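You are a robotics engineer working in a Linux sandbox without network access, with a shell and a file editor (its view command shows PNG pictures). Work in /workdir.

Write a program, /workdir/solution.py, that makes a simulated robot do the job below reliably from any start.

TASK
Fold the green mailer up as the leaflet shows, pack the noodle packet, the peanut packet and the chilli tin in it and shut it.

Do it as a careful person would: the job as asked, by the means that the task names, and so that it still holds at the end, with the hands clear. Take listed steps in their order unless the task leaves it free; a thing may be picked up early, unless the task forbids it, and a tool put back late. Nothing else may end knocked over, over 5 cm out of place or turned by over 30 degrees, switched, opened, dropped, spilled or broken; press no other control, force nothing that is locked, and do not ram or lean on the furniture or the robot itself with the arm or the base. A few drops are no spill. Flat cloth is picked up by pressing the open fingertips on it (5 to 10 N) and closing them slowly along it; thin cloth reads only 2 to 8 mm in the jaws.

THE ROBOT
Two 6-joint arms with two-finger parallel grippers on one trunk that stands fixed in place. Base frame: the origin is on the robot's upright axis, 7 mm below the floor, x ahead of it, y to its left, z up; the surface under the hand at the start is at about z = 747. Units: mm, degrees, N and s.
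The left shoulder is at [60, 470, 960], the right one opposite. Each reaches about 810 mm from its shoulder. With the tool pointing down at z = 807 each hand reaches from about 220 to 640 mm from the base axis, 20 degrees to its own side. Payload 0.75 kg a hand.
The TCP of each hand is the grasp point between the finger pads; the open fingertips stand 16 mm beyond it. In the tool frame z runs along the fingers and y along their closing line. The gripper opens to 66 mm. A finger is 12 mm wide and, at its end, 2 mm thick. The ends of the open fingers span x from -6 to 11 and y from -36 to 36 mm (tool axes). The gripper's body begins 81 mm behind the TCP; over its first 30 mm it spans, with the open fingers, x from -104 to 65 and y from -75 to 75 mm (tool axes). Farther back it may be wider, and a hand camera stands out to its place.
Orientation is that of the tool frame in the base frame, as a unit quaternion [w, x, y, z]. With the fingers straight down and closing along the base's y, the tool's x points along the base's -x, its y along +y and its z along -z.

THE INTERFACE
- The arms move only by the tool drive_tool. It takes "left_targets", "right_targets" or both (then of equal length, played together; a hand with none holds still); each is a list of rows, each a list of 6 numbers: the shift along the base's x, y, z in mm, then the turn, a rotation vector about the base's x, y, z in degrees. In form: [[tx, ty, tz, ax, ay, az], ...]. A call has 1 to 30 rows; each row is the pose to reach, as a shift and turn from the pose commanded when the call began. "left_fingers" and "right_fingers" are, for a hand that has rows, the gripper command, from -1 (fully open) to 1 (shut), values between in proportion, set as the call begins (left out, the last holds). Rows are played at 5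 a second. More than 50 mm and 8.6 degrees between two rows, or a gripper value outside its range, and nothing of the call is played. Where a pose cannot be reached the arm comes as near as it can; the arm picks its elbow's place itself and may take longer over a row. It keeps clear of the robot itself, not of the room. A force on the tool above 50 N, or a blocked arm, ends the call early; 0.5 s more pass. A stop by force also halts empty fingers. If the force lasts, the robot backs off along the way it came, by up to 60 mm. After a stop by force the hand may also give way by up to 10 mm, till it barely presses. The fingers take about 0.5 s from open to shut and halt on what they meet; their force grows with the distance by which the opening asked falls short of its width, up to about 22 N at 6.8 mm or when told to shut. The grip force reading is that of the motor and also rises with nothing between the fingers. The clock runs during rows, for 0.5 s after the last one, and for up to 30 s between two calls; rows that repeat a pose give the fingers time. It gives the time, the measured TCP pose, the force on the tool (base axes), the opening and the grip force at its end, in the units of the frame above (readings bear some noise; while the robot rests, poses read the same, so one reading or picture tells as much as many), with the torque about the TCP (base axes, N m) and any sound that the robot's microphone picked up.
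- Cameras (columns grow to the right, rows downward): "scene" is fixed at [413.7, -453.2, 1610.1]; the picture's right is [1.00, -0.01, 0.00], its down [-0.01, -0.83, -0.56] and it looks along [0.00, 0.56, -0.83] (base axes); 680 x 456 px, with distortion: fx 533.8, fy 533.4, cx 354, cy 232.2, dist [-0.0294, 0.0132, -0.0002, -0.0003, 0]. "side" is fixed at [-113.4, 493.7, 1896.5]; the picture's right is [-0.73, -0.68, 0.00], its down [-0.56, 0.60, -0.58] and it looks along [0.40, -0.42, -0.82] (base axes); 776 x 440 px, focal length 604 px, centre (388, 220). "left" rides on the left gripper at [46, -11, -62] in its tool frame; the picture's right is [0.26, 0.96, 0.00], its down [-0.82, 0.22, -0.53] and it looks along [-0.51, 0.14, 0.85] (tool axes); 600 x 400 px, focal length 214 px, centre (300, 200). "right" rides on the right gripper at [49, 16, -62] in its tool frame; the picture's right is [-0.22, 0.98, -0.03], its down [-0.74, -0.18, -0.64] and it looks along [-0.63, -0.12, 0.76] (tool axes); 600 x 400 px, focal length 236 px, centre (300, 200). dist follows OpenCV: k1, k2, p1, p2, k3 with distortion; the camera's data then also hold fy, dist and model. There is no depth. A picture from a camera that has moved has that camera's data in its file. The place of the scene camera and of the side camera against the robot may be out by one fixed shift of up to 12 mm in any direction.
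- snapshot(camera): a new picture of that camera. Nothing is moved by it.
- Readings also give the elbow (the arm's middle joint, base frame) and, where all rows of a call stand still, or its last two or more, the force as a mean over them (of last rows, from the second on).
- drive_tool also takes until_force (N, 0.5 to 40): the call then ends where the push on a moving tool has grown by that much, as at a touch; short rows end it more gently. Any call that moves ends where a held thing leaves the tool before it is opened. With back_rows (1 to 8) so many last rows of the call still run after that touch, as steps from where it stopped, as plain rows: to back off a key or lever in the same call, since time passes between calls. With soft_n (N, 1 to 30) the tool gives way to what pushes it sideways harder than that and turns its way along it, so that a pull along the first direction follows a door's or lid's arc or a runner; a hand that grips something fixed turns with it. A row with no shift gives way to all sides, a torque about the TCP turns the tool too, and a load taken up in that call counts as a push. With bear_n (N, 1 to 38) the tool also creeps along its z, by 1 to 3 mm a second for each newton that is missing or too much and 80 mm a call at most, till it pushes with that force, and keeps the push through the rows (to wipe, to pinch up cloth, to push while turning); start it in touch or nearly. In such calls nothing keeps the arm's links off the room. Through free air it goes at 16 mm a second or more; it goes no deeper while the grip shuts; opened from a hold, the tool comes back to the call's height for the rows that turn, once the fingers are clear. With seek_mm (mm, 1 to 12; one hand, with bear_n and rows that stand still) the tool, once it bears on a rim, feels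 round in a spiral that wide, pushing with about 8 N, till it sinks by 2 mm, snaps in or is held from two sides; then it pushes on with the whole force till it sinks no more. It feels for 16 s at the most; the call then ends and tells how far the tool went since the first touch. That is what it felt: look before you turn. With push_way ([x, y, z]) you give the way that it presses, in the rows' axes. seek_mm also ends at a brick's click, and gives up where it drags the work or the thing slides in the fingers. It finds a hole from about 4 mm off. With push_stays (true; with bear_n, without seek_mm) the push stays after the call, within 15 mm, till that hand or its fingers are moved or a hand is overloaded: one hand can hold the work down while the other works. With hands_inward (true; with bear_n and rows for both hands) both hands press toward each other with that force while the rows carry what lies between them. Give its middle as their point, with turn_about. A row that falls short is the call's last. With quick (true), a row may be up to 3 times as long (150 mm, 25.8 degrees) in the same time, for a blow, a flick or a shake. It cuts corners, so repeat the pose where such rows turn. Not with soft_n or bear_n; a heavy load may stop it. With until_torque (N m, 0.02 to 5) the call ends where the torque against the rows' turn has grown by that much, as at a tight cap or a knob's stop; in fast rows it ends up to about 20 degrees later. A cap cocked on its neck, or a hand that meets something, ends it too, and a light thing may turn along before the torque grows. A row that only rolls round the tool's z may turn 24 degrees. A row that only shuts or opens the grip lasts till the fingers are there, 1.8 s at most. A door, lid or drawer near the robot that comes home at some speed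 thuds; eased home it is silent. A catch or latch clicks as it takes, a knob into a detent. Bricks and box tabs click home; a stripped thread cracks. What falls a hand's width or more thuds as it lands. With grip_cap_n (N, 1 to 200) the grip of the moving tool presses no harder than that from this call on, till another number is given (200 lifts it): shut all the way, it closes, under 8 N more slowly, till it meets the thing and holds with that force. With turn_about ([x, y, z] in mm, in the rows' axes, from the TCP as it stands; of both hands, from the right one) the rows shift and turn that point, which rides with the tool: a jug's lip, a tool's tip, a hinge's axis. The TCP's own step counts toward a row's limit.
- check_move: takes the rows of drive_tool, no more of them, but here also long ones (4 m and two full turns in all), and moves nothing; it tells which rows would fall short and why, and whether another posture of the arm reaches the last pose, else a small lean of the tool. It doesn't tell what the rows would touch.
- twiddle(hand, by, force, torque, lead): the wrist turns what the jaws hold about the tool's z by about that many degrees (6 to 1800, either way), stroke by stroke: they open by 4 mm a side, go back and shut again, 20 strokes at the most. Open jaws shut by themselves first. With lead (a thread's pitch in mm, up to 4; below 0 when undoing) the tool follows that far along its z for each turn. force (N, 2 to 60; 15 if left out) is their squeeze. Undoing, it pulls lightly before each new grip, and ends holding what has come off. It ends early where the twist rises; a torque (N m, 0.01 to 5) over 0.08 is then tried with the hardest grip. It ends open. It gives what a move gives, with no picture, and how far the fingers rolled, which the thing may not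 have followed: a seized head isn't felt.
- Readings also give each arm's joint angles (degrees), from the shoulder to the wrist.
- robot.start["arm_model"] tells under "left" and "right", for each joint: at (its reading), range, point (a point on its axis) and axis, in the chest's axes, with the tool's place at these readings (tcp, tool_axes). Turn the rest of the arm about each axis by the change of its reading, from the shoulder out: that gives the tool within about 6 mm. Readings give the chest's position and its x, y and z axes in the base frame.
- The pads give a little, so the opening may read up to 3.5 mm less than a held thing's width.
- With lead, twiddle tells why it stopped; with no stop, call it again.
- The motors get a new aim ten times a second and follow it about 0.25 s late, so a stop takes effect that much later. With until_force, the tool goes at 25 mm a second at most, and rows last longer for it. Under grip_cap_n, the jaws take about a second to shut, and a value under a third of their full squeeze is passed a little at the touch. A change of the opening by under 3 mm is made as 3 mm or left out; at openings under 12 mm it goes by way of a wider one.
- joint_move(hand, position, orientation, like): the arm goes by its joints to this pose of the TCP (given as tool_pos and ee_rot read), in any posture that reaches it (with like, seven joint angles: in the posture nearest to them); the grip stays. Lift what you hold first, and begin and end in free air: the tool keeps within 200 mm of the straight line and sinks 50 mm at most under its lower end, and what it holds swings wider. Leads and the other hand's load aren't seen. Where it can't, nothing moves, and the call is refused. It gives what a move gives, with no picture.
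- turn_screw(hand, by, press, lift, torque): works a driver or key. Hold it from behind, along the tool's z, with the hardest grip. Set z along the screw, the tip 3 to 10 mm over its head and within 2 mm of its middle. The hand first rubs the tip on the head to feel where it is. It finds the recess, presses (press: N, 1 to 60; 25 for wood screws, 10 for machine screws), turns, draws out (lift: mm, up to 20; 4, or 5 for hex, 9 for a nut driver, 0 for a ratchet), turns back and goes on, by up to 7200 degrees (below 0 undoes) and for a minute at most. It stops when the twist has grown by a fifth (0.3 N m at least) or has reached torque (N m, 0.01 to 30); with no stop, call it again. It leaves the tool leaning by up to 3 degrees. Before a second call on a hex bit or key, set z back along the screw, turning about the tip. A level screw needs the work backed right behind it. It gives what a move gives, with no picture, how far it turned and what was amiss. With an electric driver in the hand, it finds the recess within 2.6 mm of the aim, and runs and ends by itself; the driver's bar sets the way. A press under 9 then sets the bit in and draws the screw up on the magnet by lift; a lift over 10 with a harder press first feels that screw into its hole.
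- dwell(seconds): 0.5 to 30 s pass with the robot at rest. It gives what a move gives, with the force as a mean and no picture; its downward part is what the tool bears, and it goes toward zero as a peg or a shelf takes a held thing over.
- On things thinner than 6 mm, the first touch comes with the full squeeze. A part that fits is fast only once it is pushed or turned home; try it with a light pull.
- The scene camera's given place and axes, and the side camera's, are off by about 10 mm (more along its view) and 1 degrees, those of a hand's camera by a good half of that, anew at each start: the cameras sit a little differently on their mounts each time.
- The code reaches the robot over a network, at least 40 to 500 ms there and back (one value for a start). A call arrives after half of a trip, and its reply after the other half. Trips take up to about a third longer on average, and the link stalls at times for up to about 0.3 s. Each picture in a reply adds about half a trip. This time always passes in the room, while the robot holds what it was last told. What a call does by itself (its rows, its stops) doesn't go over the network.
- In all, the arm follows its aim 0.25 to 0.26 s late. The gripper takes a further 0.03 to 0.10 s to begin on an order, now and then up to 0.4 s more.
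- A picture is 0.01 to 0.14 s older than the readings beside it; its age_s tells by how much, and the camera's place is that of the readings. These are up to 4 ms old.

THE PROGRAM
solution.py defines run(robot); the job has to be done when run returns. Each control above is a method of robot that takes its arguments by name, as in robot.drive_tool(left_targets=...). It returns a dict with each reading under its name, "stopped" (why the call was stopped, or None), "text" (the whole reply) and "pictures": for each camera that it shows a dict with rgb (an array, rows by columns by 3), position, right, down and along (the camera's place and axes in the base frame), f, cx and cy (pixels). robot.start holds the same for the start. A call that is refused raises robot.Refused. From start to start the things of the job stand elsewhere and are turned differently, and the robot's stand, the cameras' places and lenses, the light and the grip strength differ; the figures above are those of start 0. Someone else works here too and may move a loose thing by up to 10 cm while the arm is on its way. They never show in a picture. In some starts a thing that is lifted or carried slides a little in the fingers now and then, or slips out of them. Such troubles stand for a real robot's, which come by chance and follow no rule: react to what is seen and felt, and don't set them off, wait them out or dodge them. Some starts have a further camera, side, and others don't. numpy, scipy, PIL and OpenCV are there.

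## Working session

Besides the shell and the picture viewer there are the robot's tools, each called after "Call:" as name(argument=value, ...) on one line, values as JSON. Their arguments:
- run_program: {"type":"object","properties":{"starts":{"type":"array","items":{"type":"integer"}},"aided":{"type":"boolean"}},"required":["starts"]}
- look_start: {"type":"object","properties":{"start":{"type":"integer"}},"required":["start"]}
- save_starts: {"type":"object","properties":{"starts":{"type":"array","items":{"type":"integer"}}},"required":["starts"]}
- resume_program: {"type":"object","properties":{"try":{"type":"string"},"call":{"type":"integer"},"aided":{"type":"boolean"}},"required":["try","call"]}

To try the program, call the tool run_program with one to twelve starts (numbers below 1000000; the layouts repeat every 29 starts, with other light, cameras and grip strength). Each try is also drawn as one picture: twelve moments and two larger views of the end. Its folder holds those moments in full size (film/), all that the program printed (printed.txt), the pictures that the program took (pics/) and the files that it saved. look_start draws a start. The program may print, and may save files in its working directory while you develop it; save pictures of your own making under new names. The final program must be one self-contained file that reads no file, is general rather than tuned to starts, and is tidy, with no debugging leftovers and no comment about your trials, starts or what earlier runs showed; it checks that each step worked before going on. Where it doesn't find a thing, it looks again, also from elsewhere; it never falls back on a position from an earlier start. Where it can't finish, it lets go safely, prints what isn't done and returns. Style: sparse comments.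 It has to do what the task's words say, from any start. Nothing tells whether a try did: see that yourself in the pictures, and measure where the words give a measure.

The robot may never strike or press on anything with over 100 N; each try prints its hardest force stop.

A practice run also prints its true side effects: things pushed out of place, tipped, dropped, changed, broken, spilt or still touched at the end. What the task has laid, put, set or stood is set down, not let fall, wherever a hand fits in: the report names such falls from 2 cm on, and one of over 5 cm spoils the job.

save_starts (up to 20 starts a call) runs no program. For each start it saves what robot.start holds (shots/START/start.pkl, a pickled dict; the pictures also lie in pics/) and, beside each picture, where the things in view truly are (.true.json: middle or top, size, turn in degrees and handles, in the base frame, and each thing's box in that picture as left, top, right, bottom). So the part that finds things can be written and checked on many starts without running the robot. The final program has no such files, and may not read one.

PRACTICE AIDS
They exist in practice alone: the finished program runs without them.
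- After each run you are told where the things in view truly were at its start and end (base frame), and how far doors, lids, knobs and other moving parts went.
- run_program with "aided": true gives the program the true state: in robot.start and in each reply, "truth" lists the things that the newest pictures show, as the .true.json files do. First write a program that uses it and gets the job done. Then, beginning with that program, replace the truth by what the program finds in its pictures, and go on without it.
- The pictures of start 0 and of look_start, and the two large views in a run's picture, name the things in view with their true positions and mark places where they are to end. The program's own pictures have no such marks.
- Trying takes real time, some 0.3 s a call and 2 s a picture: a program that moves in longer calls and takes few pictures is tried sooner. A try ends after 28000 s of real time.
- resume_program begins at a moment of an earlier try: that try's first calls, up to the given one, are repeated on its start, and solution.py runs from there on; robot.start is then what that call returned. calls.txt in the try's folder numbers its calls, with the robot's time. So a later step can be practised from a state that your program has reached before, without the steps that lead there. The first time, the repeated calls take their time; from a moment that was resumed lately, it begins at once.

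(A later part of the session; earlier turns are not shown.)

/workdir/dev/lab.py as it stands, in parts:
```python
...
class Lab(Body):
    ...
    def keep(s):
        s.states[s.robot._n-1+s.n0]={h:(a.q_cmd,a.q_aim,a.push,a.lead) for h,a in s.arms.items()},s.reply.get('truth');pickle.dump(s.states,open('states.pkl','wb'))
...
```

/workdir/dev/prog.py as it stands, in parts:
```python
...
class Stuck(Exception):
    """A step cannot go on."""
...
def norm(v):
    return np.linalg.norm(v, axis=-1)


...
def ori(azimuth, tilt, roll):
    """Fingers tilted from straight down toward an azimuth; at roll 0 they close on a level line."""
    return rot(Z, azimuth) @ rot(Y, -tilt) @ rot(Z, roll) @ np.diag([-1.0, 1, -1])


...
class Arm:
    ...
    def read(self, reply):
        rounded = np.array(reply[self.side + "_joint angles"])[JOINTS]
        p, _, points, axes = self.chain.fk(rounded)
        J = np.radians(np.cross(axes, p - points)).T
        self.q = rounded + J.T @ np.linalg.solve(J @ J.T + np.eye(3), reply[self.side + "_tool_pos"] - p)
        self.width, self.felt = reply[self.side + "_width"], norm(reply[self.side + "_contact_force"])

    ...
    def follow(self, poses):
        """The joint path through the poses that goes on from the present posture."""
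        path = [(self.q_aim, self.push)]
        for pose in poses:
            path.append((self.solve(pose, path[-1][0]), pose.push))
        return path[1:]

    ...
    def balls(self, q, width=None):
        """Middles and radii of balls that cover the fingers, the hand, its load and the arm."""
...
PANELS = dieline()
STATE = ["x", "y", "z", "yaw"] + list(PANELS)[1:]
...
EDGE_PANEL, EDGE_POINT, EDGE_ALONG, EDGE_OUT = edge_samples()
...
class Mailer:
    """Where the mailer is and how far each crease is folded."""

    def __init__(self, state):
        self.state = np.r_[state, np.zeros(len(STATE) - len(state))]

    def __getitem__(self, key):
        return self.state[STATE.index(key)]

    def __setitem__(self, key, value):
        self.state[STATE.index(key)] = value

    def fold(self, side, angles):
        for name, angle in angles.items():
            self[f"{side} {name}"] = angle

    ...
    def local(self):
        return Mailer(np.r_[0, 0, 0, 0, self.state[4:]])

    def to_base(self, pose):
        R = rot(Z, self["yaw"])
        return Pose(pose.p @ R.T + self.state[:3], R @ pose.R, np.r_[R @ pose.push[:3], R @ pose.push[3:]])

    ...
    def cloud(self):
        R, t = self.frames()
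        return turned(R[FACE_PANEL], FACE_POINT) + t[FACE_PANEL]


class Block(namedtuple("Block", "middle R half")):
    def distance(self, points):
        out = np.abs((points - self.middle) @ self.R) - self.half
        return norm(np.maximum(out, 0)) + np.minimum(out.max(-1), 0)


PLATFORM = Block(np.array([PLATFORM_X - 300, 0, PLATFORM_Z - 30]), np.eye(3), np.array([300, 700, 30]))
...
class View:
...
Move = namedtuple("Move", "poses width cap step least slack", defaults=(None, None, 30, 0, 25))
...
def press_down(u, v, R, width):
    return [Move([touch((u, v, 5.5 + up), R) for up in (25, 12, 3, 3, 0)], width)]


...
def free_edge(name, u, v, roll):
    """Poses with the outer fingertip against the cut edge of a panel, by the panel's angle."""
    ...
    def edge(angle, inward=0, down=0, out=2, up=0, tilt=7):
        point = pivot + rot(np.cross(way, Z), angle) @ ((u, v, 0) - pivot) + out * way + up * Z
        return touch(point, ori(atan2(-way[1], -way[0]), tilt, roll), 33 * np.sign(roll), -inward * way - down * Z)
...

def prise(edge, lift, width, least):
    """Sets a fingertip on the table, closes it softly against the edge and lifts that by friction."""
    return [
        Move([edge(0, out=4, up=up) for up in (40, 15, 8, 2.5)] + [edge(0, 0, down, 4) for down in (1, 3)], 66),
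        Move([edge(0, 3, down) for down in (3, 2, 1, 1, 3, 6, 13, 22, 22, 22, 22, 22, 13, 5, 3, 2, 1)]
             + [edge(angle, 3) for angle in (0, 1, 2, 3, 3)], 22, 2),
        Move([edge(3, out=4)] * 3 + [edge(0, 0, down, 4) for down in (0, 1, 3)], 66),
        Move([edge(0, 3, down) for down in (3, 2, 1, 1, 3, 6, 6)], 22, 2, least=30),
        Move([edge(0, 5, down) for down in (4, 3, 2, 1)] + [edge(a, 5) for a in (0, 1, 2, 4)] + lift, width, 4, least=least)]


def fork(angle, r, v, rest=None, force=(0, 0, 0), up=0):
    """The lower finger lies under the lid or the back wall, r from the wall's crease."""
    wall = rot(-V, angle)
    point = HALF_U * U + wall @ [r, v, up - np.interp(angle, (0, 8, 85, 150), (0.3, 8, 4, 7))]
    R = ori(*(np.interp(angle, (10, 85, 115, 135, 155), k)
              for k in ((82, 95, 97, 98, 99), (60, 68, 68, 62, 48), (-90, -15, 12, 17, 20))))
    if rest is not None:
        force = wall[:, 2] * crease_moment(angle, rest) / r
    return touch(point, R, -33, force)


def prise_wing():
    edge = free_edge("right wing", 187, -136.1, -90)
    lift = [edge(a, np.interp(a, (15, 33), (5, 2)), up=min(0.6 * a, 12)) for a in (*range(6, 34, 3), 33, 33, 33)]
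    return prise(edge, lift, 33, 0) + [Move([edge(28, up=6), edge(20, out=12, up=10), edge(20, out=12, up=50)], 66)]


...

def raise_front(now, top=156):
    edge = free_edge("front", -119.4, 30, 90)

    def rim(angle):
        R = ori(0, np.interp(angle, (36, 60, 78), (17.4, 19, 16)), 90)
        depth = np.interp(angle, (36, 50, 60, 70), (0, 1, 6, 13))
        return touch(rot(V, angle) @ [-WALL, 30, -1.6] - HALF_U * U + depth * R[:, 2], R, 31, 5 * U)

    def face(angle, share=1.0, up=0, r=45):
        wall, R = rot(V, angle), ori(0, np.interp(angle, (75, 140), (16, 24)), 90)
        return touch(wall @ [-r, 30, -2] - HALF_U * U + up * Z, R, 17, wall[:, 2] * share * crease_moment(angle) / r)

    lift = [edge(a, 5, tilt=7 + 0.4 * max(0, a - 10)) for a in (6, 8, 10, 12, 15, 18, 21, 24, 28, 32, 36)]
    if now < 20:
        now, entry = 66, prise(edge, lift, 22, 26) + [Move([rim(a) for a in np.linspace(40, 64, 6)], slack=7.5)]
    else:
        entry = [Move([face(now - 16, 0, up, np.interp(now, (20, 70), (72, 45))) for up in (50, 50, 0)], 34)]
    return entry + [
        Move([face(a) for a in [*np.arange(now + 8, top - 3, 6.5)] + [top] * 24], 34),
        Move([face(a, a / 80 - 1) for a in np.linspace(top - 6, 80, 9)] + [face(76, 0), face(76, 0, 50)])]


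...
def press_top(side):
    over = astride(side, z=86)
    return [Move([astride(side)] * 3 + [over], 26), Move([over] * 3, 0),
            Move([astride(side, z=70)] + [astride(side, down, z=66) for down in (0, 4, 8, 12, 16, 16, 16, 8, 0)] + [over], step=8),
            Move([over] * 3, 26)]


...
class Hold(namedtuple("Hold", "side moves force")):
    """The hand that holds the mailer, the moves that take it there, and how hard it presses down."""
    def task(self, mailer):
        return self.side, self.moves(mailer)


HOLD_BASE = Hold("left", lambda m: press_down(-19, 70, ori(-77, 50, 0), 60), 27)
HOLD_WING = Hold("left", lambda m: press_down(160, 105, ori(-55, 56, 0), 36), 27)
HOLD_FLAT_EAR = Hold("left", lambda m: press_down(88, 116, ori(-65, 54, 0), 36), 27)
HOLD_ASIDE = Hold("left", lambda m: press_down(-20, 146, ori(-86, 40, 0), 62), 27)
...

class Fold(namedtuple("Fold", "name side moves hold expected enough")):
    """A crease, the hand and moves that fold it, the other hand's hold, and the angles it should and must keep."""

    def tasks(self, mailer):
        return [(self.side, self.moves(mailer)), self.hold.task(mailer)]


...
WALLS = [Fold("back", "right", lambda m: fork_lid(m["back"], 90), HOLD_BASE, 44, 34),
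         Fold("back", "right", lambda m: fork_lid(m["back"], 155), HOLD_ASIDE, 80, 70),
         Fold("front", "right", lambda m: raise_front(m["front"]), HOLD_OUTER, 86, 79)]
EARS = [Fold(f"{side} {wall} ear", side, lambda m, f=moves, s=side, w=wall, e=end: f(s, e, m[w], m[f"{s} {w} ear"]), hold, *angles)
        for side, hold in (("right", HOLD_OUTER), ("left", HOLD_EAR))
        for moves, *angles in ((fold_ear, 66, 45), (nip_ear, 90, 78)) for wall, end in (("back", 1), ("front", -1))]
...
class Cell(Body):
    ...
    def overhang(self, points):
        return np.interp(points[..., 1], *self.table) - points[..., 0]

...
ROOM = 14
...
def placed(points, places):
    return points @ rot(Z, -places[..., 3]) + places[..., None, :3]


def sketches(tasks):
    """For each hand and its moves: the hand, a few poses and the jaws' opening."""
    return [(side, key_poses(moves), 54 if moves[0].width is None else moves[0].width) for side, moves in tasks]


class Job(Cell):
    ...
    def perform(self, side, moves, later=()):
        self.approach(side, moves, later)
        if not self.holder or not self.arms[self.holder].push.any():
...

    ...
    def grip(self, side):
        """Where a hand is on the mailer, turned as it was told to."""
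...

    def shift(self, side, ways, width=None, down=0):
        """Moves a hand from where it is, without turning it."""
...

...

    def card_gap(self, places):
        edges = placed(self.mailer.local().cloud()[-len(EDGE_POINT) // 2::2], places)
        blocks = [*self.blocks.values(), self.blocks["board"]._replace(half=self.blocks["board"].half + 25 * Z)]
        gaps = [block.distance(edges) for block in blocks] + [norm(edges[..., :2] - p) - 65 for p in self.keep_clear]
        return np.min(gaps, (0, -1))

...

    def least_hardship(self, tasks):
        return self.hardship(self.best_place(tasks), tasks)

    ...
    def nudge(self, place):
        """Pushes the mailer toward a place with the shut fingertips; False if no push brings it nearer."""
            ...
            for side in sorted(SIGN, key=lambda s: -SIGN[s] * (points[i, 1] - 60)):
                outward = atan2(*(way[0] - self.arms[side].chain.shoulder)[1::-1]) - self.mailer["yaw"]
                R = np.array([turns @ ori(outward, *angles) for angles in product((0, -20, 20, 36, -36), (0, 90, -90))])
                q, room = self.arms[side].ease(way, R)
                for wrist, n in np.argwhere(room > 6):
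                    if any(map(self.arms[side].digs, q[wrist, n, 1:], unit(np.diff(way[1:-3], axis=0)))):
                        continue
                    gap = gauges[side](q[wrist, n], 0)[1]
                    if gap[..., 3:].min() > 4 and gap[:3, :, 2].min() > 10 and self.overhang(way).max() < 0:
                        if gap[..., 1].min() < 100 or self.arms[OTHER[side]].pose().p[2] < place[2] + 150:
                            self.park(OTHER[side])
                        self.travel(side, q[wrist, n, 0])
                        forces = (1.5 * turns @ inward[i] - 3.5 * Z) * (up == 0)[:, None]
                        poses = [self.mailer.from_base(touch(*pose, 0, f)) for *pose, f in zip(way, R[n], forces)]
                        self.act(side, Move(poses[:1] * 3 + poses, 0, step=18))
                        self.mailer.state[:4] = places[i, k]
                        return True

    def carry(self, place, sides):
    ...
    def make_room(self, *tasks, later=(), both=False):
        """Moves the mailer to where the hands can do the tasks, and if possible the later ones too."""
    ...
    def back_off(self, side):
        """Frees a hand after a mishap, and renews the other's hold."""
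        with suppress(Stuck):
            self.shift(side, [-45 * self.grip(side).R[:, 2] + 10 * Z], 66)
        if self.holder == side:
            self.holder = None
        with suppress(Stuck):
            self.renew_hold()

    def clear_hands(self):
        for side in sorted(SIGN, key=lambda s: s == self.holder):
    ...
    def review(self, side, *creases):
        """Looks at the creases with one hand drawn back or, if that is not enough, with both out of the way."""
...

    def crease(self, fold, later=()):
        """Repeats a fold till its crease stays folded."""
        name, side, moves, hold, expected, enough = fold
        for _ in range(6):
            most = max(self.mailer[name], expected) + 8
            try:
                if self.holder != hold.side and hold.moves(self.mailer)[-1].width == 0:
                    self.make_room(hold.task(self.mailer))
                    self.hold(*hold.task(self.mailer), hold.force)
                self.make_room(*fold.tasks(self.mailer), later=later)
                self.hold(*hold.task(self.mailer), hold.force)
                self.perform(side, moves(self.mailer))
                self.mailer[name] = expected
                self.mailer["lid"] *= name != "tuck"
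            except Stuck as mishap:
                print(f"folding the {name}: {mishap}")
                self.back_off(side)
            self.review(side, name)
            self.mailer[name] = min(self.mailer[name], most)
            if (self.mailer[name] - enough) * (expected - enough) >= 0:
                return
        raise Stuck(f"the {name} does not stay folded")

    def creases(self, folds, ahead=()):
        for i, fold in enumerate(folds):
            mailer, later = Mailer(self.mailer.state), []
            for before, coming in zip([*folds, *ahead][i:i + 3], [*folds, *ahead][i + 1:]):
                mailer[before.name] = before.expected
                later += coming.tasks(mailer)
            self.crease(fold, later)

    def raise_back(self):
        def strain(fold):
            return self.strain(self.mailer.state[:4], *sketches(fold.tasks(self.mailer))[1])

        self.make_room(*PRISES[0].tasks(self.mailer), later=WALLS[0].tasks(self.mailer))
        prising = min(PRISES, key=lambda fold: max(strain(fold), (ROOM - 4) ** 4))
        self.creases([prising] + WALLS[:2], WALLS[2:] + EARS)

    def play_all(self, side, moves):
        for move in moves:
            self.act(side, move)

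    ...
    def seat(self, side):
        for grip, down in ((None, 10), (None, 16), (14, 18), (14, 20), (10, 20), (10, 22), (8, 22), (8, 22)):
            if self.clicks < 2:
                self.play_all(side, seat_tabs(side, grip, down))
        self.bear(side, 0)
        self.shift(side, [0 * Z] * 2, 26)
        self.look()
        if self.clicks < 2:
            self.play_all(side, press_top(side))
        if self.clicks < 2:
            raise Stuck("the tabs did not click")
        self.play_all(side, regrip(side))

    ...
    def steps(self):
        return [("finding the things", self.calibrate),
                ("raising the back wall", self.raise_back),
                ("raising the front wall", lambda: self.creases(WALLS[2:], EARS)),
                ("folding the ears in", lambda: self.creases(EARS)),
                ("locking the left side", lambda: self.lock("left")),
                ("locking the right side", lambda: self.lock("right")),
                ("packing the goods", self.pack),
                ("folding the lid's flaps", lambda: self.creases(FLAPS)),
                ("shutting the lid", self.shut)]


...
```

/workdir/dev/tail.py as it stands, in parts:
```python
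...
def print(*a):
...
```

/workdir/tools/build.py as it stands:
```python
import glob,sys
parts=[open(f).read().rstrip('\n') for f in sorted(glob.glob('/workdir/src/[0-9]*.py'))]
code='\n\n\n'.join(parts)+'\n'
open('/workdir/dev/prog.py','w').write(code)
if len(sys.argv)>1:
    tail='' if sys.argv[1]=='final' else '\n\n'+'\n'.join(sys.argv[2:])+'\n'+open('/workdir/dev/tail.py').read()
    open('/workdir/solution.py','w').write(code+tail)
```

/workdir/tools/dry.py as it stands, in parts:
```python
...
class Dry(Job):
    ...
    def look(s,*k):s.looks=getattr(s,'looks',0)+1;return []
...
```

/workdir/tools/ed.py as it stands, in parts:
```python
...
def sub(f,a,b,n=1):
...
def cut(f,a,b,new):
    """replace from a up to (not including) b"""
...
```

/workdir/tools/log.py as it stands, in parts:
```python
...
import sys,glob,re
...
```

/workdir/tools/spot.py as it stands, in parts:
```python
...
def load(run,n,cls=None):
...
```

```bash
cd /workdir && cat > tools/fronts.py <<'E'
import sys,glob,re
for r in sys.argv[1:]:
  for d in sorted(glob.glob(f'/workdir/runs/{r}'+('' if '_' in r else '_*'))):
    L=open(d+'/log.txt').read()
    if 'STEP 2' not in L:continue
    L=L.split('STEP 2')[1].split('STEP 3')[0]
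    print(d[14:],'front',re.findall(r' front=(\S+)',L)[-3:],'Rfe',re.findall(r' Rfe=(\S+)',L)[-2:],'Lfe',re.findall(r' Lfe=(\S+)',L)[-2:],re.findall(r'front:(\S+)',L)[-1:])
E
python3 tools/fronts.py 154 157 160; python3 tools/log.py 160_start2 170 260 2 | cut -c1-170 | head -40
```

```text
154_start16 front ['76', '158', '88'] Rfe ['-62', '-30'] Lfe ['-62', '-30'] ['95/88']
154_start18 front ['74', '145', '81'] Rfe ['-12', '-1'] Lfe ['-31', '-12'] ['81/81']
154_start21 front ['84', '152', '85'] Rfe ['-39', '-18'] Lfe ['-42', '-18'] ['85/85']
154_start22 front ['18', '149', '84'] Rfe [] Lfe ['-30', '-12'] ['80/84']
154_start23 front ['73', '158', '87'] Rfe ['-63', '-30'] Lfe ['-63', '-30'] ['89/87']
154_start24 front ['75', '158', '88'] Rfe ['-63', '-32'] Lfe ['-63', '-32'] ['87/88']
154_start25 front ['75', '160', '88'] Rfe ['-71', '-35'] Lfe ['-71', '-35'] ['89/88']
154_start28 front ['84', '151', '84'] Rfe ['-33', '-14'] Lfe ['-39', '-18'] ['84/84']
154_start4 front ['154', '158', '88'] Rfe ['-63', '-29'] Lfe ['-63', '-29'] ['91/88']
154_start5 front ['77', '158', '86'] Rfe ['-60', '-28'] Lfe ['-60', '-28'] ['86/86']
154_start6 front ['75', '152', '84'] Rfe ['-38', '-17'] Lfe ['-40', '-17'] ['87/84']
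157_start12 front ['75', '160', '87'] Rfe ['-70', '-34'] Lfe ['-70', '-34'] ['86/87']
157_start16 front ['76', '158', '88'] Rfe ['-64', '-30'] Lfe ['-64', '-30'] ['90/88']
157_start18 front ['74', '146', '81'] Rfe ['-13', '-1'] Lfe ['-30', '-12'] ['82/81']
157_start2 front ['78', '159', '88'] Rfe ['-68', '-34'] Lfe ['-68', '-34'] ['87/88']
157_start20 front ['77', '146', '82'] Rfe ['-18', '-6'] Lfe ['-28', '-11'] ['82/82']
157_start23 front ['29', '157', '88'] Rfe ['-61', '-30'] Lfe ['-61', '-30'] ['91/88']
157_start25 front ['74', '158', '87'] Rfe ['-63', '-30'] Lfe ['-63', '-30'] ['100/87']
157_start26 front ['77', '160', '88'] Rfe ['-69', '-35'] Lfe ['-69', '-35'] ['90/88']
157_start27 front ['75', '160', '88'] Rfe ['-69', '-34'] Lfe ['-69', '-34'] ['89/88']
157_start28 front ['84', '150', '84'] Rfe ['-32', '-13'] Lfe ['-33', '-14'] ['84/84']
160_start2 front ['77', '161', '93'] Rfe ['-72', '-39'] Lfe ['-72', '-39'] ['94/93']
160_start25 front ['74', '161', '93'] Rfe ['-73', '-39'] Lfe ['-73', '-39'] ['95/93']
160_start37 front ['77', '161', '94'] Rfe ['-71', '-38'] Lfe ['-71', '-38'] ['96/94']
160_start45 front ['82', '157', '90'] Rfe ['-57', '-27'] Lfe ['-57', '-28'] ['91/90']
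160_start52 front ['83', '150', '87'] Rfe ['-30', '-12'] Lfe ['-32', '-14'] ['75/87']
160_start57 front ['75', '153', '88'] Rfe ['-40', '-18'] Lfe ['-44', '-22'] ['89/88']
160_start58 front ['75', '149', '86'] Rfe ['-25', '-9'] Lfe ['-36', '-17'] ['89/86']
160_start59 front ['73', '161', '92'] Rfe ['-72', '-37'] Lfe ['-72', '-37'] ['93/92']
160_start65 front ['76', '161', '93'] Rfe ['-72', '-38'] Lfe ['-72', '-38'] ['91/93']
160_start68 front ['74', '158', '90'] Rfe [] Lfe ['-60', '-30'] ['88/90']
160_start2 170 look (383,-65,732,0) front:94/93
170 STEP 3 folding the ears in
170 CREASE right back ear
171 go1 r(100,-165,20) e(0,0,0) L(-1,0,-1) w34
172 r(88,-118,9) e(2,-1,-0) L(3,3,-0) w0 Rbe=-5
173 r(25,-75,18) e(1,-2,-1) L(0,1,-0) w0 back=79 Rbe=123
174 r(37,-165,29) e(1,0,0) L(-1,-1,3) w0 Rbe=68
175 go1 r(159,-216,259) e(-1,0,0) L(1,0,1) w0
179 look (384,-65,732,0) Rbe:69/68 front:90/93
179 CREASE right front ear
180 go1 r(-103,-114,80) e(1,0,1) L(-1,0,-1) w0
181 r(-91,-113,11) e(-2,0,2) L(0,-1,1) w0 Rfe=-16
182 !  stopped in row 14 (right hand): the force on the tool passed its limit at 61 N (the readings are from after the stop); the commanded pose is now the measured one M
182 r(-36,-120,19) e(0,0,0) L(0,0,0) w0
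182 PRINT folding the right front ear: stopped in row 14 (right hand): the force on the tool passed its limit at 61 N (the readings are from after the stop); the commande
183 r(-54,-131,52) e(-20,22,-7) L(-1,-22,21) w66 F31 M=390,-76,747,5,9 Rfe=17 Rtop=1 Louter=9 Lbe=-27
184 l(13,101,5) e(-1,-5,-0) L(-7,10,-21) w40 F38 M=392,-81,747,6,10
185 !  stopped (right hand): the force on the tool passed its limit at 54 N (the readings are from after the stop); the commanded pose is now the measured one M=353,-152,
187 go2 r(-200,-228,280) e(1,1,3) L(-1,-2,-0) w66 M=207,-230,886,-24,89 front=63 Linner=4 Rfe=24 Router=-0 Ltop=7 back=70 Louter=-2 Lbe=-15 Lwing=10
187 go3 r(-200,-228,280) e(1,1,3) L(-1,-2,-0) w66
192 ? the right upper arm leant on something, up to 13 N M=318,-324,862,-46,104 front=77 Rfe=5 back=90
192 go1 r(-46,-376,225) e(0,-1,-3) L(1,0,3) w66
193 l(-4,71,22) e(-3,4,-4) L(5,-8,6) w40
194 l(-6,86,38) e(-2,3,-12) L(-1,1,7) w40
197 go3 l(-40,505,228) e(0,0,1) L(-2,0,2) w40
198 go1 l(119,170,261) e(0,0,-0) L(-1,1,1) w40
198 PRINT STUCK step 3: the mailer does not look as it should
203 go1 l(-39,505,229) e(1,0,1) L(-1,0,-1) w40
203 PRINT marks 0:0 1:54 2:129 3:170 sim 360 real 542
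```

```bash
cd /workdir && cat tools/dry.py | head -70; cat tools/ed.py
```

```text
"""kinematic dry run of the whole job on saved starts"""
import os;os.environ['OMP_NUM_THREADS']=os.environ['OPENBLAS_NUM_THREADS']='1'
import sys,pickle,time,traceback;sys.path[:0]=['/workdir/tools','/workdir/dev']
import prog
from prog import *
np.set_printoptions(precision=0,suppress=True,linewidth=200)
class Mock:
    class Refused(Exception):pass
    def __init__(s,st):s.start=st
def why(s,tasks,lim=9):
    o=[]
    for i,(h,mv) in enumerate(tasks):
        a=s.arms[h];q,room=a.ease(*s.mailer.to_base(key_poses(mv))[:2]);q=q[room.argmax()];m,r=a.balls(q,mv[0].width)
        if room.max()<lim:
            L=np.minimum(q-a.chain.low,a.chain.high-q).min(0);o.append(f"{i}:{'j%d'%L.argmin() if L.min()<=room.max()+6 else 'far'}{room.max():.0f}")
        for k,b in s.blocks.items():
            g=(b.distance(m)-r).min()
            if g<lim:o.append(f'{i}:{k[:4]}{g:.0f}')
    for k in('leaflet','board'):
        g=s.blocks[k].distance(s.mailer.cloud()).min()
        if g<lim:o.append(f'card:{k[:4]}{g:.0f}')
    return ' '.join(o)
class Dry(Job):
    t=0;hops=0
    def swing(s,side,q,push=np.zeros(6)):
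        a=s.arms[side];s.t+=1.2+np.abs(q-a.q).max()/100;s.hops+=1;a.q=q;a.rest()
    def play(s,paths,widths=None,cap=None):
        s.t+=len(s.rows(paths))*.2+.8;s.clicks+=2
        for h,p in paths.items():
            a=s.arms[h];a.note(a.commands(p)[-1]);a.q=a.q_aim
        for h,w in (widths or {}).items():s.arms[h].width=58 if cap and cap<5 else 42 if cap==5 else max(w,9*(h=='right' or s.mailer.from_base(s.arms[h].pose()).p[2]<60))
    def look(s,*k):s.looks=getattr(s,'looks',0)+1;return []
    def calibrate(s):
        s.first_sight(list(s.first.values()));s.park('left');s.park('right')
        s.seek(GOODS,GOODS);s.survey()
    def nudge(s,place):
        b=s.mailer.state[:4].copy();r=super().nudge(place);m=s.mailer.state
        s.k+=1 if r else .1;m[:4]+=s.rng.normal(size=4)*[1,1,0,.4]*(1.5+.08*apart(m[:4],b))*r;return r
    def carry(s,place,h):s.k+=10*len(h);super().carry(place,h)
    def make_room(s,*t,**k):
        b=s.mailer.state[:4].copy();s.k=0;super().make_room(*t,**k);m=s.mailer.state;w=why(s,t,5)
        s.out.append((f"{s.k:g}>{m[0]:.0f},{m[1]:.0f},{m[3]:.0f}" if (b!=m[:4]).any() or s.k else '-')+(f'({w})' if w else ''))
    def view(s,name):return None
    def spot(s,view,good,*a):
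        t=s.tr[{'c':'tin','p':'peanut','n':'noodle'}[good.name[0]]];s.blocks[good.name]=Block(np.r_[t['centre'][:2],s.mailer['z']+BOARD+THICK/2-1.6],rot(Z,t['yaw']*(good is not TIN)),np.r_[t['size'][:2],THICK]/2)
    def best_grasp(s,good,b):
        g=super().best_grasp(good,b);a=s.arms['left'];q,room=a.ease(np.array([g.p,g.p+75*Z]),np.array([g.R]*2));gap=s.gauge('left')(q[0],2*b.half[1]+14)[1].min((0,1))[1:]
        s.out.append(f"[{good.name[0]} l{np.degrees(np.arcsin(BERTHS[good.name].R[2,0])-np.arcsin(g.R[2,0])):.0f} t{np.degrees(g.R[2,1]):.0f}"+(f" r{room.max():.0f}" if room.max()<6 else '')+(f" {(['arm','card']+list(s.blocks))[gap.argmin()][:4]}{gap.min():.0f}" if gap.min()<2 else '')+']');return g
def one(n):
    j=Dry(Mock(pickle.load(open(f'/workdir/shots/{n}/start.pkl','rb'))));j.tr=pickle.load(open('/workdir/shots/goods.pkl','rb'))[n][3];j.out=[];t0=time.time();prog.print=lambda *a:j.out.append('<'+str(a[0])[:70]+'>')
    try:
        for name,f in j.steps()[:int(os.environ.get("UPTO",99))]:f();j.out.append('/')
    except Stuck as e:j.out.append(f'STUCK {name}: {e}')
    return f"{n} "+' '.join(j.out)+f" | {j.t:.0f}s {j.hops}h cpu{time.time()-t0:.0f}"
if __name__=='__main__':
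    from multiprocessing import Pool
    N=[int(a) for a in sys.argv[1:]] or range(29)
    for r in Pool(2).imap(one,N):print(re.sub(r'\[. l-?\d t-?\d\] |(?<= )- ','',r)[:600],flush=True)
F=dict(A='src/1_arms.py',O='src/2_model.py',S='src/3_sight.py',M='src/4_moves.py',C='src/5_cell.py',J='src/6_job.py',T='dev/tail.py')
def sub(f,a,b,n=1):
    f='/workdir/'+F.get(f,f);s=open(f).read();assert s.count(a)>=1,(f,a);assert n!=1 or s.count(a)==1,('many',a);open(f,'w').write(s.replace(a,b))
def cut(f,a,b,new):
    """replace from a up to (not including) b"""
    f='/workdir/'+F.get(f,f);s=open(f).read();i=s.index(a);k=s.index(b,i+1) if b else len(s);open(f,'w').write(s[:i]+new+s[k:])
A,O,S,M,C,J,T='AOSMCJT'
```

```bash
cd /workdir && cat > /tmp/e.py <<'E'
import sys; sys.path.insert(0,'/workdir/tools')
from ed import *
cut(M,'def prise(edge','def fork(','''def prise(edge, force, lift, width, least):
    """Sets a fingertip on the table, closes it softly against the edge and lifts that by friction."""
    loosen = [Move([edge(0, 3, down) for down in (3, 2, 1, 1, 3, 6, 13, 22, 22, 22, 22, 22, 13, 5, 3, 2, 1)]
                   + [edge(angle, 3) for angle in (0, 1, 2, 3, 3)], 22, 2),
              Move([edge(3, out=4)] * 3 + [edge(0, 0, down, 4) for down in (0, 1, 3)], 66)]
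    return [
        Move([edge(0, out=4, up=up) for up in (40, 15, 8, 2.5)] + [edge(0, 0, down, 4) for down in (1, 3)], 66),
        *(loosen if force < 6 else []),
        Move([edge(0, 3, down) for down in (3, 2, 1, 1, 3, 6, 6)], 22, 2, least=30),
        Move([edge(0, force, down) for down in (4, 3, 2, 1)] + [edge(a, force) for a in (0, 1, 2, 4)] + lift,
             width, force - 1, least=least)]


''')
sub(M,'def prise_wing():','def prise_wing(force):')
sub(M,'free_edge("right wing", 187, -136.1, -90)','free_edge("right wing", 183, -136.1, -90)')
sub(M,'np.interp(a, (15, 33), (5, 2))','np.interp(a, (15, 33), (force, force - 3))')
sub(M,'prise(edge, lift, 33, 0)','prise(edge, force, lift, 33, 0)')
sub(M,'def raise_front(now, top=156):','def raise_front(now, force, top=152):')
sub(M,'lift = [edge(a, 5, tilt','lift = [edge(a, force, tilt')
sub(M,'prise(edge, lift, 22, 26)','prise(edge, force, lift, 22, 26)')
sub(M,'HOLD_FLAT_EAR = Hold("left", lambda m: press_down(88, 116, ori(-65, 54, 0), 36), 27)',
 'HOLD_WING_ROOT = Hold("left", lambda m: press_down(124, 100, ori(-62, 56, 0), 60), 27)\nHOLD_FLAT_EAR = Hold("left", lambda m: press_down(81, 104, ori(-62, 54, 0), 60), 27)')
cut(M,'class Fold(','WALLS = ','''class Fold(namedtuple("Fold", "name side moves hold expected enough spares", defaults=((),))):
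    """A crease, the hand and moves that fold it, the other hand's hold, and the angles it should and must keep."""

    def tasks(self, mailer):
        return [(self.side, self.moves(mailer)), self.hold.task(mailer)]


def prising_force(mailer):
    return (5, 8, 8)[mailer.misses % 3]


# The nearer the hold lies to the line of the prising push, the less the blank turns away from it.
PRISE = Fold("right wing", "right", lambda m: prise_wing(prising_force(m)), HOLD_WING, 28, 15,
             spares=(HOLD_WING_ROOT, HOLD_FLAT_EAR, HOLD_BASE))
''')
sub(M,'raise_front(m["front"])','raise_front(m["front"], prising_force(m))')
sub(O,'''    """Where the mailer is and how far each crease is folded."""

    def __init__(self, state):
        self.state = np.r_[state, np.zeros(len(STATE) - len(state))]
''','''    """Where the mailer is, how far each crease is folded, and how often the fold in hand has failed."""

    def __init__(self, state):
        self.state = np.r_[state, np.zeros(len(STATE) - len(state))]
        self.misses = 0
''')
cut(J,'    def crease(self','    def creases(','''    def crease(self, fold, later=()):
        """Repeats a fold till its crease stays folded."""
        def strain(hold):
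            return max(self.strain(mailer.state[:4], *sketches([hold.task(mailer)])[0]), (ROOM - 4) ** 4)

        mailer, (name, side, moves, hold, expected, enough, spares) = self.mailer, fold
        for attempt in range(9):
            mailer.misses, most = attempt, max(mailer[name], expected) + 8
            try:
                if self.holder != hold.side and hold.moves(mailer)[-1].width == 0:
                    self.make_room(hold.task(mailer))
                    self.hold(*hold.task(mailer), hold.force)
                for _ in range(2 if spares else 1):
                    self.make_room((side, moves(mailer)), hold.task(mailer), later=later)
                    hold = min([fold.hold, *spares], key=strain)
                self.hold(*hold.task(mailer), hold.force)
                self.perform(side, moves(mailer))
                mailer[name] = expected
                mailer["lid"] *= name != "tuck"
            except Stuck as mishap:
                print(f"folding the {name}: {mishap}")
                self.back_off(side)
            self.review(side, name)
            mailer[name] = min(mailer[name], most)
            if (mailer[name] - enough) * (expected - enough) >= 0:
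                return
        raise Stuck(f"the {name} does not stay folded")

''')
cut(J,'    def raise_back(self','    def play_all(','')
sub(J,'("raising the back wall", self.raise_back)','("raising the back wall", lambda: self.creases([PRISE, *WALLS[:2]], WALLS[2:] + EARS))')
cut(J,'    def card_gap(','    def least_hardship(','''    def card_edges(self, places):
        return placed(self.mailer.local().cloud()[-len(EDGE_POINT) // 2::2], places)

    def card_gap(self, places):
        edges, board = self.card_edges(places), self.blocks["board"]
        return np.min([block.distance(edges) for block in (*self.blocks.values(), board._replace(half=board.half + 25 * Z))], (0, -1))

    def hardship(self, places, tasks):
        lacks = [self.overhang(placed(PANELS["base"].outline, places)).max(-1), 2 * (9 - self.card_gap(places))]
        lacks += [2 * (74 - norm(self.card_edges(places)[..., :2] - p).min(-1)) for p in self.keep_clear]
        return np.sqrt(np.sum(np.clip(lacks, 0, None) ** 4, 0) + sum(self.strain(places, *task) for task in tasks)) / 10

''')
sub(J,'if gap[..., 3:].min() > 4 and gap[:3, :, 2].min() > 10 and self.overhang(way).max() < 0:',
 'if gap[:3, :, 2].min() > 10 and gap[..., 3].min() > 12 and gap[..., 4:].min() > 4 and self.overhang(way).max() < 0:')
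E
python3 /tmp/e.py; python3 tools/build.py; cat > /tmp/a.py <<'E'
import sys; sys.path.insert(0,'/workdir/tools')
from spot import *
class K(Job):
    def park(s,side):pass
    def travel(s,side,q): s.qq=q; print('travel',side,q)
    def act(s,side,m):
        a=s.arms[side];a.q_aim=s.qq
        P=[s.mailer.to_base(p) for p in m.poses]
        for p,(q,_) in zip(P,a.follow(P)):
            mm,r=a.balls(q-a.offset,0);g=PLATFORM.distance(mm)-r;print(p.p,p.R[:,2],g.min().round(),g.argmin(),mm[g.argmin()])
j=load('160_start61',56,K);print(j.table[1][12:30]);print(j.nudge(np.array([296,-133,748,-12.])))
E
python3 /tmp/a.py
```

```text
[198.6 195.6 192.6 189.6 186.6 183.6 180.6 177.6 179.2 179.3 176.3 175.5 177.6 180.6 183.6 186.6 189.6 192.6]
False
```

```bash
cd /workdir && cat > /tmp/e.py <<'E'
import sys; sys.path.insert(0,'/workdir/tools')
from ed import *
sub(J,'gap[..., 3].min() > 12','gap[..., 3].min() > ROOM')
sub(J,'''                        self.act(side, Move(poses[:1] * 3 + poses, 0, step=18))
                        self.mailer.state[:4] = places[i, k]
                        return True
''','''                        with suppress(Stuck):
                            self.act(side, Move(poses[:1] * 3 + poses, 0, step=18))
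                            self.mailer.state[:4] = places[i, k]
                            return True
                        self.shift(side, [60 * Z])
                        self.look()
                        return False
''')
E
python3 /tmp/e.py; python3 tools/build.py; time UPTO=3 python3 tools/dry.py 3 4 8 13 18 22 28 23
```

```text
3 / 1>271,-149,-18 10>301,-157,-6 / 10>380,-154,1 / | 186s 27h cpu14
4 / 1>244,-269,5 10>299,-233,-7 10>305,-240,-4 / 10>380,-237,7 / | 212s 34h cpu23
8 / 2.1>395,-268,12(1:j1-7) 1>392,-258,9(1:j14) -(1:j14) 0.1>392,-258,9 / 10>458,-254,16(1:j10) / | 200s 36h cpu25
13 / 1.1>355,-202,-11(1:j1-10) 0.1>355,-202,-11 10>360,-199,-1 / 10>425,-191,10 / | 195s 31h cpu23
18 / 10>269,-168,-13 10>301,-183,-4 / 10>381,-187,-3 / | 210s 36h cpu20
22 / 1.1>254,-159,-27(1:j10 card:boar2) 0.1>254,-159,-27(1:j15 card:boar2) 10>301,-192,-5 / 10>382,-196,4 / | 190s 28h cpu31
28 / 2.1>372,-198,-3(1:j11) 0.1>372,-198,-3 10>395,-196,-4 / 10>459,-200,10 / | 202s 31h cpu24
23 / 1.1>335,-202,2 1.1>332,-216,4 10>345,-210,2 / 10>405,-197,8 / | 209s 36h cpu33
real	1m50.805s
user	3m10.979s
sys	0m1.953s
```

```bash
cd /workdir && cat > /tmp/e.py <<'E'
import sys; sys.path.insert(0,'/workdir/tools')
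from ed import *
sub(J,'''        with suppress(Stuck):
            self.shift(side, [-45 * self.grip(side).R[:, 2] + 10 * Z], 66)
''','''        width = self.arms[side].width
        with suppress(Stuck):
            self.shift(side, [0 * Z, -45 * self.grip(side).R[:, 2] + 10 * Z], width + 30 if width > 0.5 else None)
''')
sub(J,'''        if self.clicks < 2:
            self.play_all(side, press_top(side))
''','''        self.play_all(side, press_top(side))
''')
E
python3 /tmp/e.py; python3 tools/build.py dev "NOSIDE=1"; python3 tools/dry.py 2; df -h /workdir | tail -1; du -sh runs
```

```text
2 / 0.1>348,-74,-18 0.1>348,-74,-18 / 10>383,-80,1 / 10>419,-119,13 / 10>403,-70,13 / 10>391,-72,1 / 10>379,-44,-7 / / / | 694s 103h cpu55
/dev/vda        252G   15G   67G  19% /
14G	runs
```

Call:
run_program(starts=[90,91,95,100,105,108,109,110,115,92,89,96], aided=true)

```text
start 90: the program ran to its end; ended at 1019 s after 536 calls; force stops 0; side effects: none; picture: runs/164_start90/film.png
truly, at the start (base frame, mm): green mailer middle [305.0, -159.0, 749.0], turned -121.0 degrees; noodle packet middle [272.0, 205.0, 765.0], turned -88.0 degrees; green mailer inside top [309.0, -161.0, 750.0], turned -121.0 degrees; peanut packet middle [359.0, 205.0, 764.0], turned 47.0 degrees; chilli tin middle [469.0, 165.0, 764.0], turned 54.0 degrees; green mailer left outer wall middle [370.0, -52.0, 749.0], turned to -0.0 degrees (shut 90.0, open 0.0); green mailer left wall top middle [388.0, -22.0, 749.0], turned to 0.0 degrees (shut 90.0, open 0.0); green mailer left front ear middle [291.0, -16.0, 749.0], turned to -0.0 degrees (shut 90.0, open 0.0); green mailer left back ear middle [439.0, -105.0, 749.0], turned to 0.0 degrees (shut 90.0,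 open 0.0); small goods board middle [361.0, 191.0, 752.0], turned -99.0 degrees; green mailer front wall middle [230.0, -114.0, 749.0], turned to 0.0 degrees (shut 90.0, open 0.0); green mailer back wall middle [381.0, -205.0, 749.0], turned to -0.0 degrees (shut 90.0, open 0.0); green mailer left inner wall middle [406.0, 7.0, 749.0], turned to 0.0 degrees (shut 90.0, open 0.0); green mailer left lid wing middle [509.0, -159.0, 749.0], turned to 0.0 degrees (shut 90.0, open 0.0); green mailer lid middle [455.0, -249.0, 749.0], turned to -0.0 degrees (shut 90.0, open 0.0); green mailer right outer wall middle [241.0, -266.0, 749.0], turned to -0.0 degrees (shut 90.0, open 0.0)
truly, at the end (base frame, mm): green mailer middle [376.0, -70.0, 749.0], turned -98.0 degrees; noodle packet middle [382.0, -77.0, 775.0], turned -98.0 degrees; green mailer inside top [380.0, -71.0, 750.0], turned -98.0 degrees; peanut packet middle [385.0, -42.0, 758.0], turned -10.0 degrees; chilli tin middle [377.0, -108.0, 758.0], turned 32.0 degrees; napkin middle [477.0, 406.0, 763.0], its own corners [[508.0, 450.0, 766.0], [571.0, 327.0, 756.0], [424.0, 348.0, 748.0], [382.0, 491.0, 748.0]], 25% lying open; green mailer right wall top middle [363.0, -159.0, 812.0], turned to 85.2 degrees (shut 90.0, open 0.0); small goods board middle [361.0, 191.0, 752.0], turned -99.0 degrees; green mailer right outer wall middle [363.0, -162.0, 781.0], turned to 89.6 degrees (shut 90.0, open 0.0); green mailer right back ear middle [394.0, -164.0, 779.0], turned to 89.5 degrees (shut 90.0, open 0.0); green mailer right inner wall middle [364.0, -156.0, 782.0], turned to 94.9 degrees (shut 90.0, open 0.0); green mailer right lid wing middle [366.0, -149.0, 787.0], turned to 95.4 degrees (shut 90.0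, open 0.0); green mailer lid middle [377.0, -70.0, 810.0], turned to 91.4 degrees (shut 90.0, open 0.0); green mailer back wall middle [432.0, -78.0, 781.0], turned to 91.0 degrees (shut 90.0, open 0.0); green mailer tuck flap middle [323.0, -62.0, 779.0], turned to 88.2 degrees (shut 90.0, open 0.0); green mailer front wall middle [320.0, -62.0, 780.0], turned to 89.4 degrees (shut 90.0, open 0.0)
truly, parts that move: green mailer left outer wall turns from 90 (shut) to 0 (open) degrees: -0 at the start, -0.1 to 90.5 on the way, 89.6 at the end; green mailer left wall top turns from 90 (shut) to 0 (open) degrees: 0 at the start, 0 to 99.4 on the way, 85.5 at the end; green mailer left front ear turns from 90 (shut) to 0 (open) degrees: -0 at the start, -36.8 to 172 on the way, 89.7 at the end; green mailer left back ear turns from 90 (shut) to 0 (open) degrees: 0 at the start, -11.2 to 172 on the way, 89.5 at the end; green mailer front wall turns from 90 (shut) to 0 (open) degrees: 0 at the start, 0 to 151.3 on the way, 89.4 at the end; green mailer back wall turns from 90 (shut) to 0 (open) degrees: -0 at the start, -0.1 to 91.2 on the way, 91 at the end; green mailer left inner wall turns from 90 (shut) to 0 (open) degrees: 0 at the start, 0 to 120.7 on the way, 94.7 at the end; green mailer left lid wing turns from 90 (shut) to 0 (open) degrees: 0 at the start, 0 to 172 on the way, 95.1 at the end
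no side camera
marks 0:0 1:49 2:147 3:189 4:277 5:318 6:377 7:448 8:506 9:532 sim 1019 real 1717

start 91: the program ran to its end; ended at 311 s after 220 calls; force stops 0; side effects: none; picture: runs/164_start91/film.png
truly, at the start (base frame, mm): green mailer middle [248.0, -260.0, 744.0], turned -66.0 degrees; noodle packet middle [352.0, 52.0, 760.0], turned 90.0 degrees; green mailer inside top [252.0, -259.0, 746.0], turned -66.0 degrees; peanut packet middle [431.0, 76.0, 760.0], turned -28.0 degrees; chilli tin middle [519.0, 34.0, 760.0], turned 165.0 degrees; green mailer right back ear middle [374.0, -330.0, 744.0], turned to 0.0 degrees (shut 90.0, open 0.0); green mailer right lid wing middle [450.0, -285.0, 744.0], turned to 0.0 degrees (shut 90.0, open 0.0); green mailer right outer wall middle [299.0, -375.0, 744.0], turned to -0.0 degrees (shut 90.0, open 0.0); green mailer back wall middle [328.0, -225.0, 744.0], turned to -0.0 degrees (shut 90.0, open 0.0); green mailer right wall top middle [313.0, -406.0, 744.0], turned to 0.0 degrees (shut 90.0, open 0.0); green mailer lid middle [407.0, -189.0, 744.0], turned to -0.0 degrees (shut 90.0, open 0.0); green mailer right inner wall middle [327.0, -438.0, 744.0], turned to 0.0 degrees (shut 90.0, open 0.0); small goods board middle [437.0, 61.0, 747.0], turned -97.0 degrees; green mailer left lid wing middle [365.0, -93.0, 744.0], turned to 0.0 degrees (shut 90.0, open 0.0); mailer leaflet middle [679.0, -338.0, 876.0], turned -102.0 degrees; green mailer tuck flap middle [483.0, -156.0, 744.0], turned to -0.0 degrees (shut 90.0, open 0.0)
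truly, at the end (base frame, mm): green mailer middle [215.0, -229.0, 745.0], turned -63.0 degrees; noodle packet middle [352.0, 52.0, 760.0], turned 90.0 degrees; green mailer inside top [218.0, -227.0, 746.0], turned -63.0 degrees; peanut packet middle [431.0, 76.0, 760.0], turned -28.0 degrees; chilli tin middle [519.0, 34.0, 760.0], turned 165.0 degrees; green mailer right inner wall middle [302.0, -402.0, 745.0], turned to 0.1 degrees (shut 90.0, open 0.0); green mailer right wall top middle [287.0, -371.0, 745.0], turned to 0.1 degrees (shut 90.0, open 0.0); green mailer right outer wall middle [271.0, -340.0, 745.0], turned to 0.2 degrees (shut 90.0, open 0.0); green mailer right back ear middle [344.0, -292.0, 745.0], turned to 0.8 degrees (shut 90.0, open 0.0); green mailer right front ear middle [189.0, -370.0, 745.0], turned to 0.2 degrees (shut 90.0, open 0.0); green mailer right lid wing middle [418.0, -243.0, 753.0], turned to 21.8 degrees (shut 90.0, open 0.0); napkin middle [519.0, 251.0, 759.0], its own corners [[554.0, 290.0, 762.0], [602.0, 160.0, 752.0], [458.0, 199.0, 744.0], [434.0, 346.0, 744.0]], 25% lying open; green mailer back wall middle [294.0, -189.0, 745.0], turned to -0.2 degrees (shut 90.0, open 0.0); green mailer front wall middle [136.0, -268.0, 745.0], turned to 0.1 degrees (shut 90.0, open 0.0); mailer leaflet middle [683.0, -339.0, 876.0], turned -101.0 degrees; green mailer lid middle [371.0, -150.0, 745.0], turned to 0.1 degrees (shut 90.0, open 0.0)
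truly, parts that move: green mailer right back ear turns from 90 (shut) to 0 (open) degrees: 0 at the start, 0 to 0.8 on the way, 0.8 at the end; green mailer right lid wing turns from 90 (shut) to 0 (open) degrees: 0 at the start, 0 to 48.4 on the way, 21.8 at the end; green mailer right outer wall turns from 90 (shut) to 0 (open) degrees: -0 at the start, -0.1 to 0.3 on the way, 0.2 at the end; green mailer back wall turns from 90 (shut) to 0 (open) degrees: -0 at the start, -0.4 to -0 on the way, -0.2 at the end; green mailer right wall top turns from 90 (shut) to 0 (open) degrees: 0 at the start, 0 to 0.1 on the way, 0.1 at the end; green mailer lid turns from 90 (shut) to 0 (open) degrees: -0 at the start, -0.2 to 0.3 on the way, 0.1 at the end; green mailer right inner wall turns from 90 (shut) to 0 (open) degrees: 0 at the start, 0 to 0.1 on the way, 0.1 at the end; green mailer left lid wing turns from 90 (shut) to 0 (open) degrees: 0 at the start, 0 to 1.7 on the way, 0.4 at the end
folding the back: the right hand has no good hold
folding the back: the right hand has no good hold
folding the back: the right hand has no good hold
folding the back: the right hand has no good hold
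folding the back: the right hand has no good hold
folding the back: the right hand has no good hold
folding the back: the right hand has no good hold
folding the back: the right hand has no good hold
folding the back: the right hand has no good hold
STUCK step 1: the back does not stay folded
marks 0:0 1:50 sim 311 real 416

start 95: the program ran to its end; ended at 1376 s after 925 calls; force stops 0; side effects: goods board was pushed out of place; picture: runs/164_start95/film.png
truly, at the start (base frame, mm): green mailer middle [435.0, -279.0, 747.0], turned -98.0 degrees; noodle packet middle [402.0, 5.0, 764.0], turned -175.0 degrees; green mailer inside top [439.0, -279.0, 749.0], turned -98.0 degrees; peanut packet middle [404.0, 108.0, 763.0], turned -27.0 degrees; chilli tin middle [361.0, 186.0, 763.0], turned -172.0 degrees; small goods board middle [375.0, 113.0, 750.0], turned 5.0 degrees; green mailer right outer wall middle [417.0, -402.0, 747.0], turned to -0.0 degrees (shut 90.0, open 0.0); green mailer front wall middle [348.0, -266.0, 747.0], turned to 0.0 degrees (shut 90.0, open 0.0); green mailer right front ear middle [333.0, -380.0, 747.0], turned to -0.0 degrees (shut 90.0, open 0.0); green mailer back wall middle [522.0, -291.0, 747.0], turned to -0.0 degrees (shut 90.0, open 0.0); green mailer right wall top middle [412.0, -437.0, 747.0], turned to 0.0 degrees (shut 90.0, open 0.0); green mailer right back ear middle [504.0, -405.0, 747.0], turned to 0.0 degrees (shut 90.0, open 0.0); green mailer right inner wall middle [407.0, -471.0, 747.0], turned to 0.0 degrees (shut 90.0, open 0.0); green mailer left outer wall middle [453.0, -155.0, 747.0], turned to -0.0 degrees (shut 90.0, open 0.0); green mailer left front ear middle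 [366.0, -152.0, 747.0], turned to -0.0 degrees (shut 90.0, open 0.0); green mailer left inner wall middle [463.0, -86.0, 747.0], turned to 0.0 degrees (shut 90.0, open 0.0)
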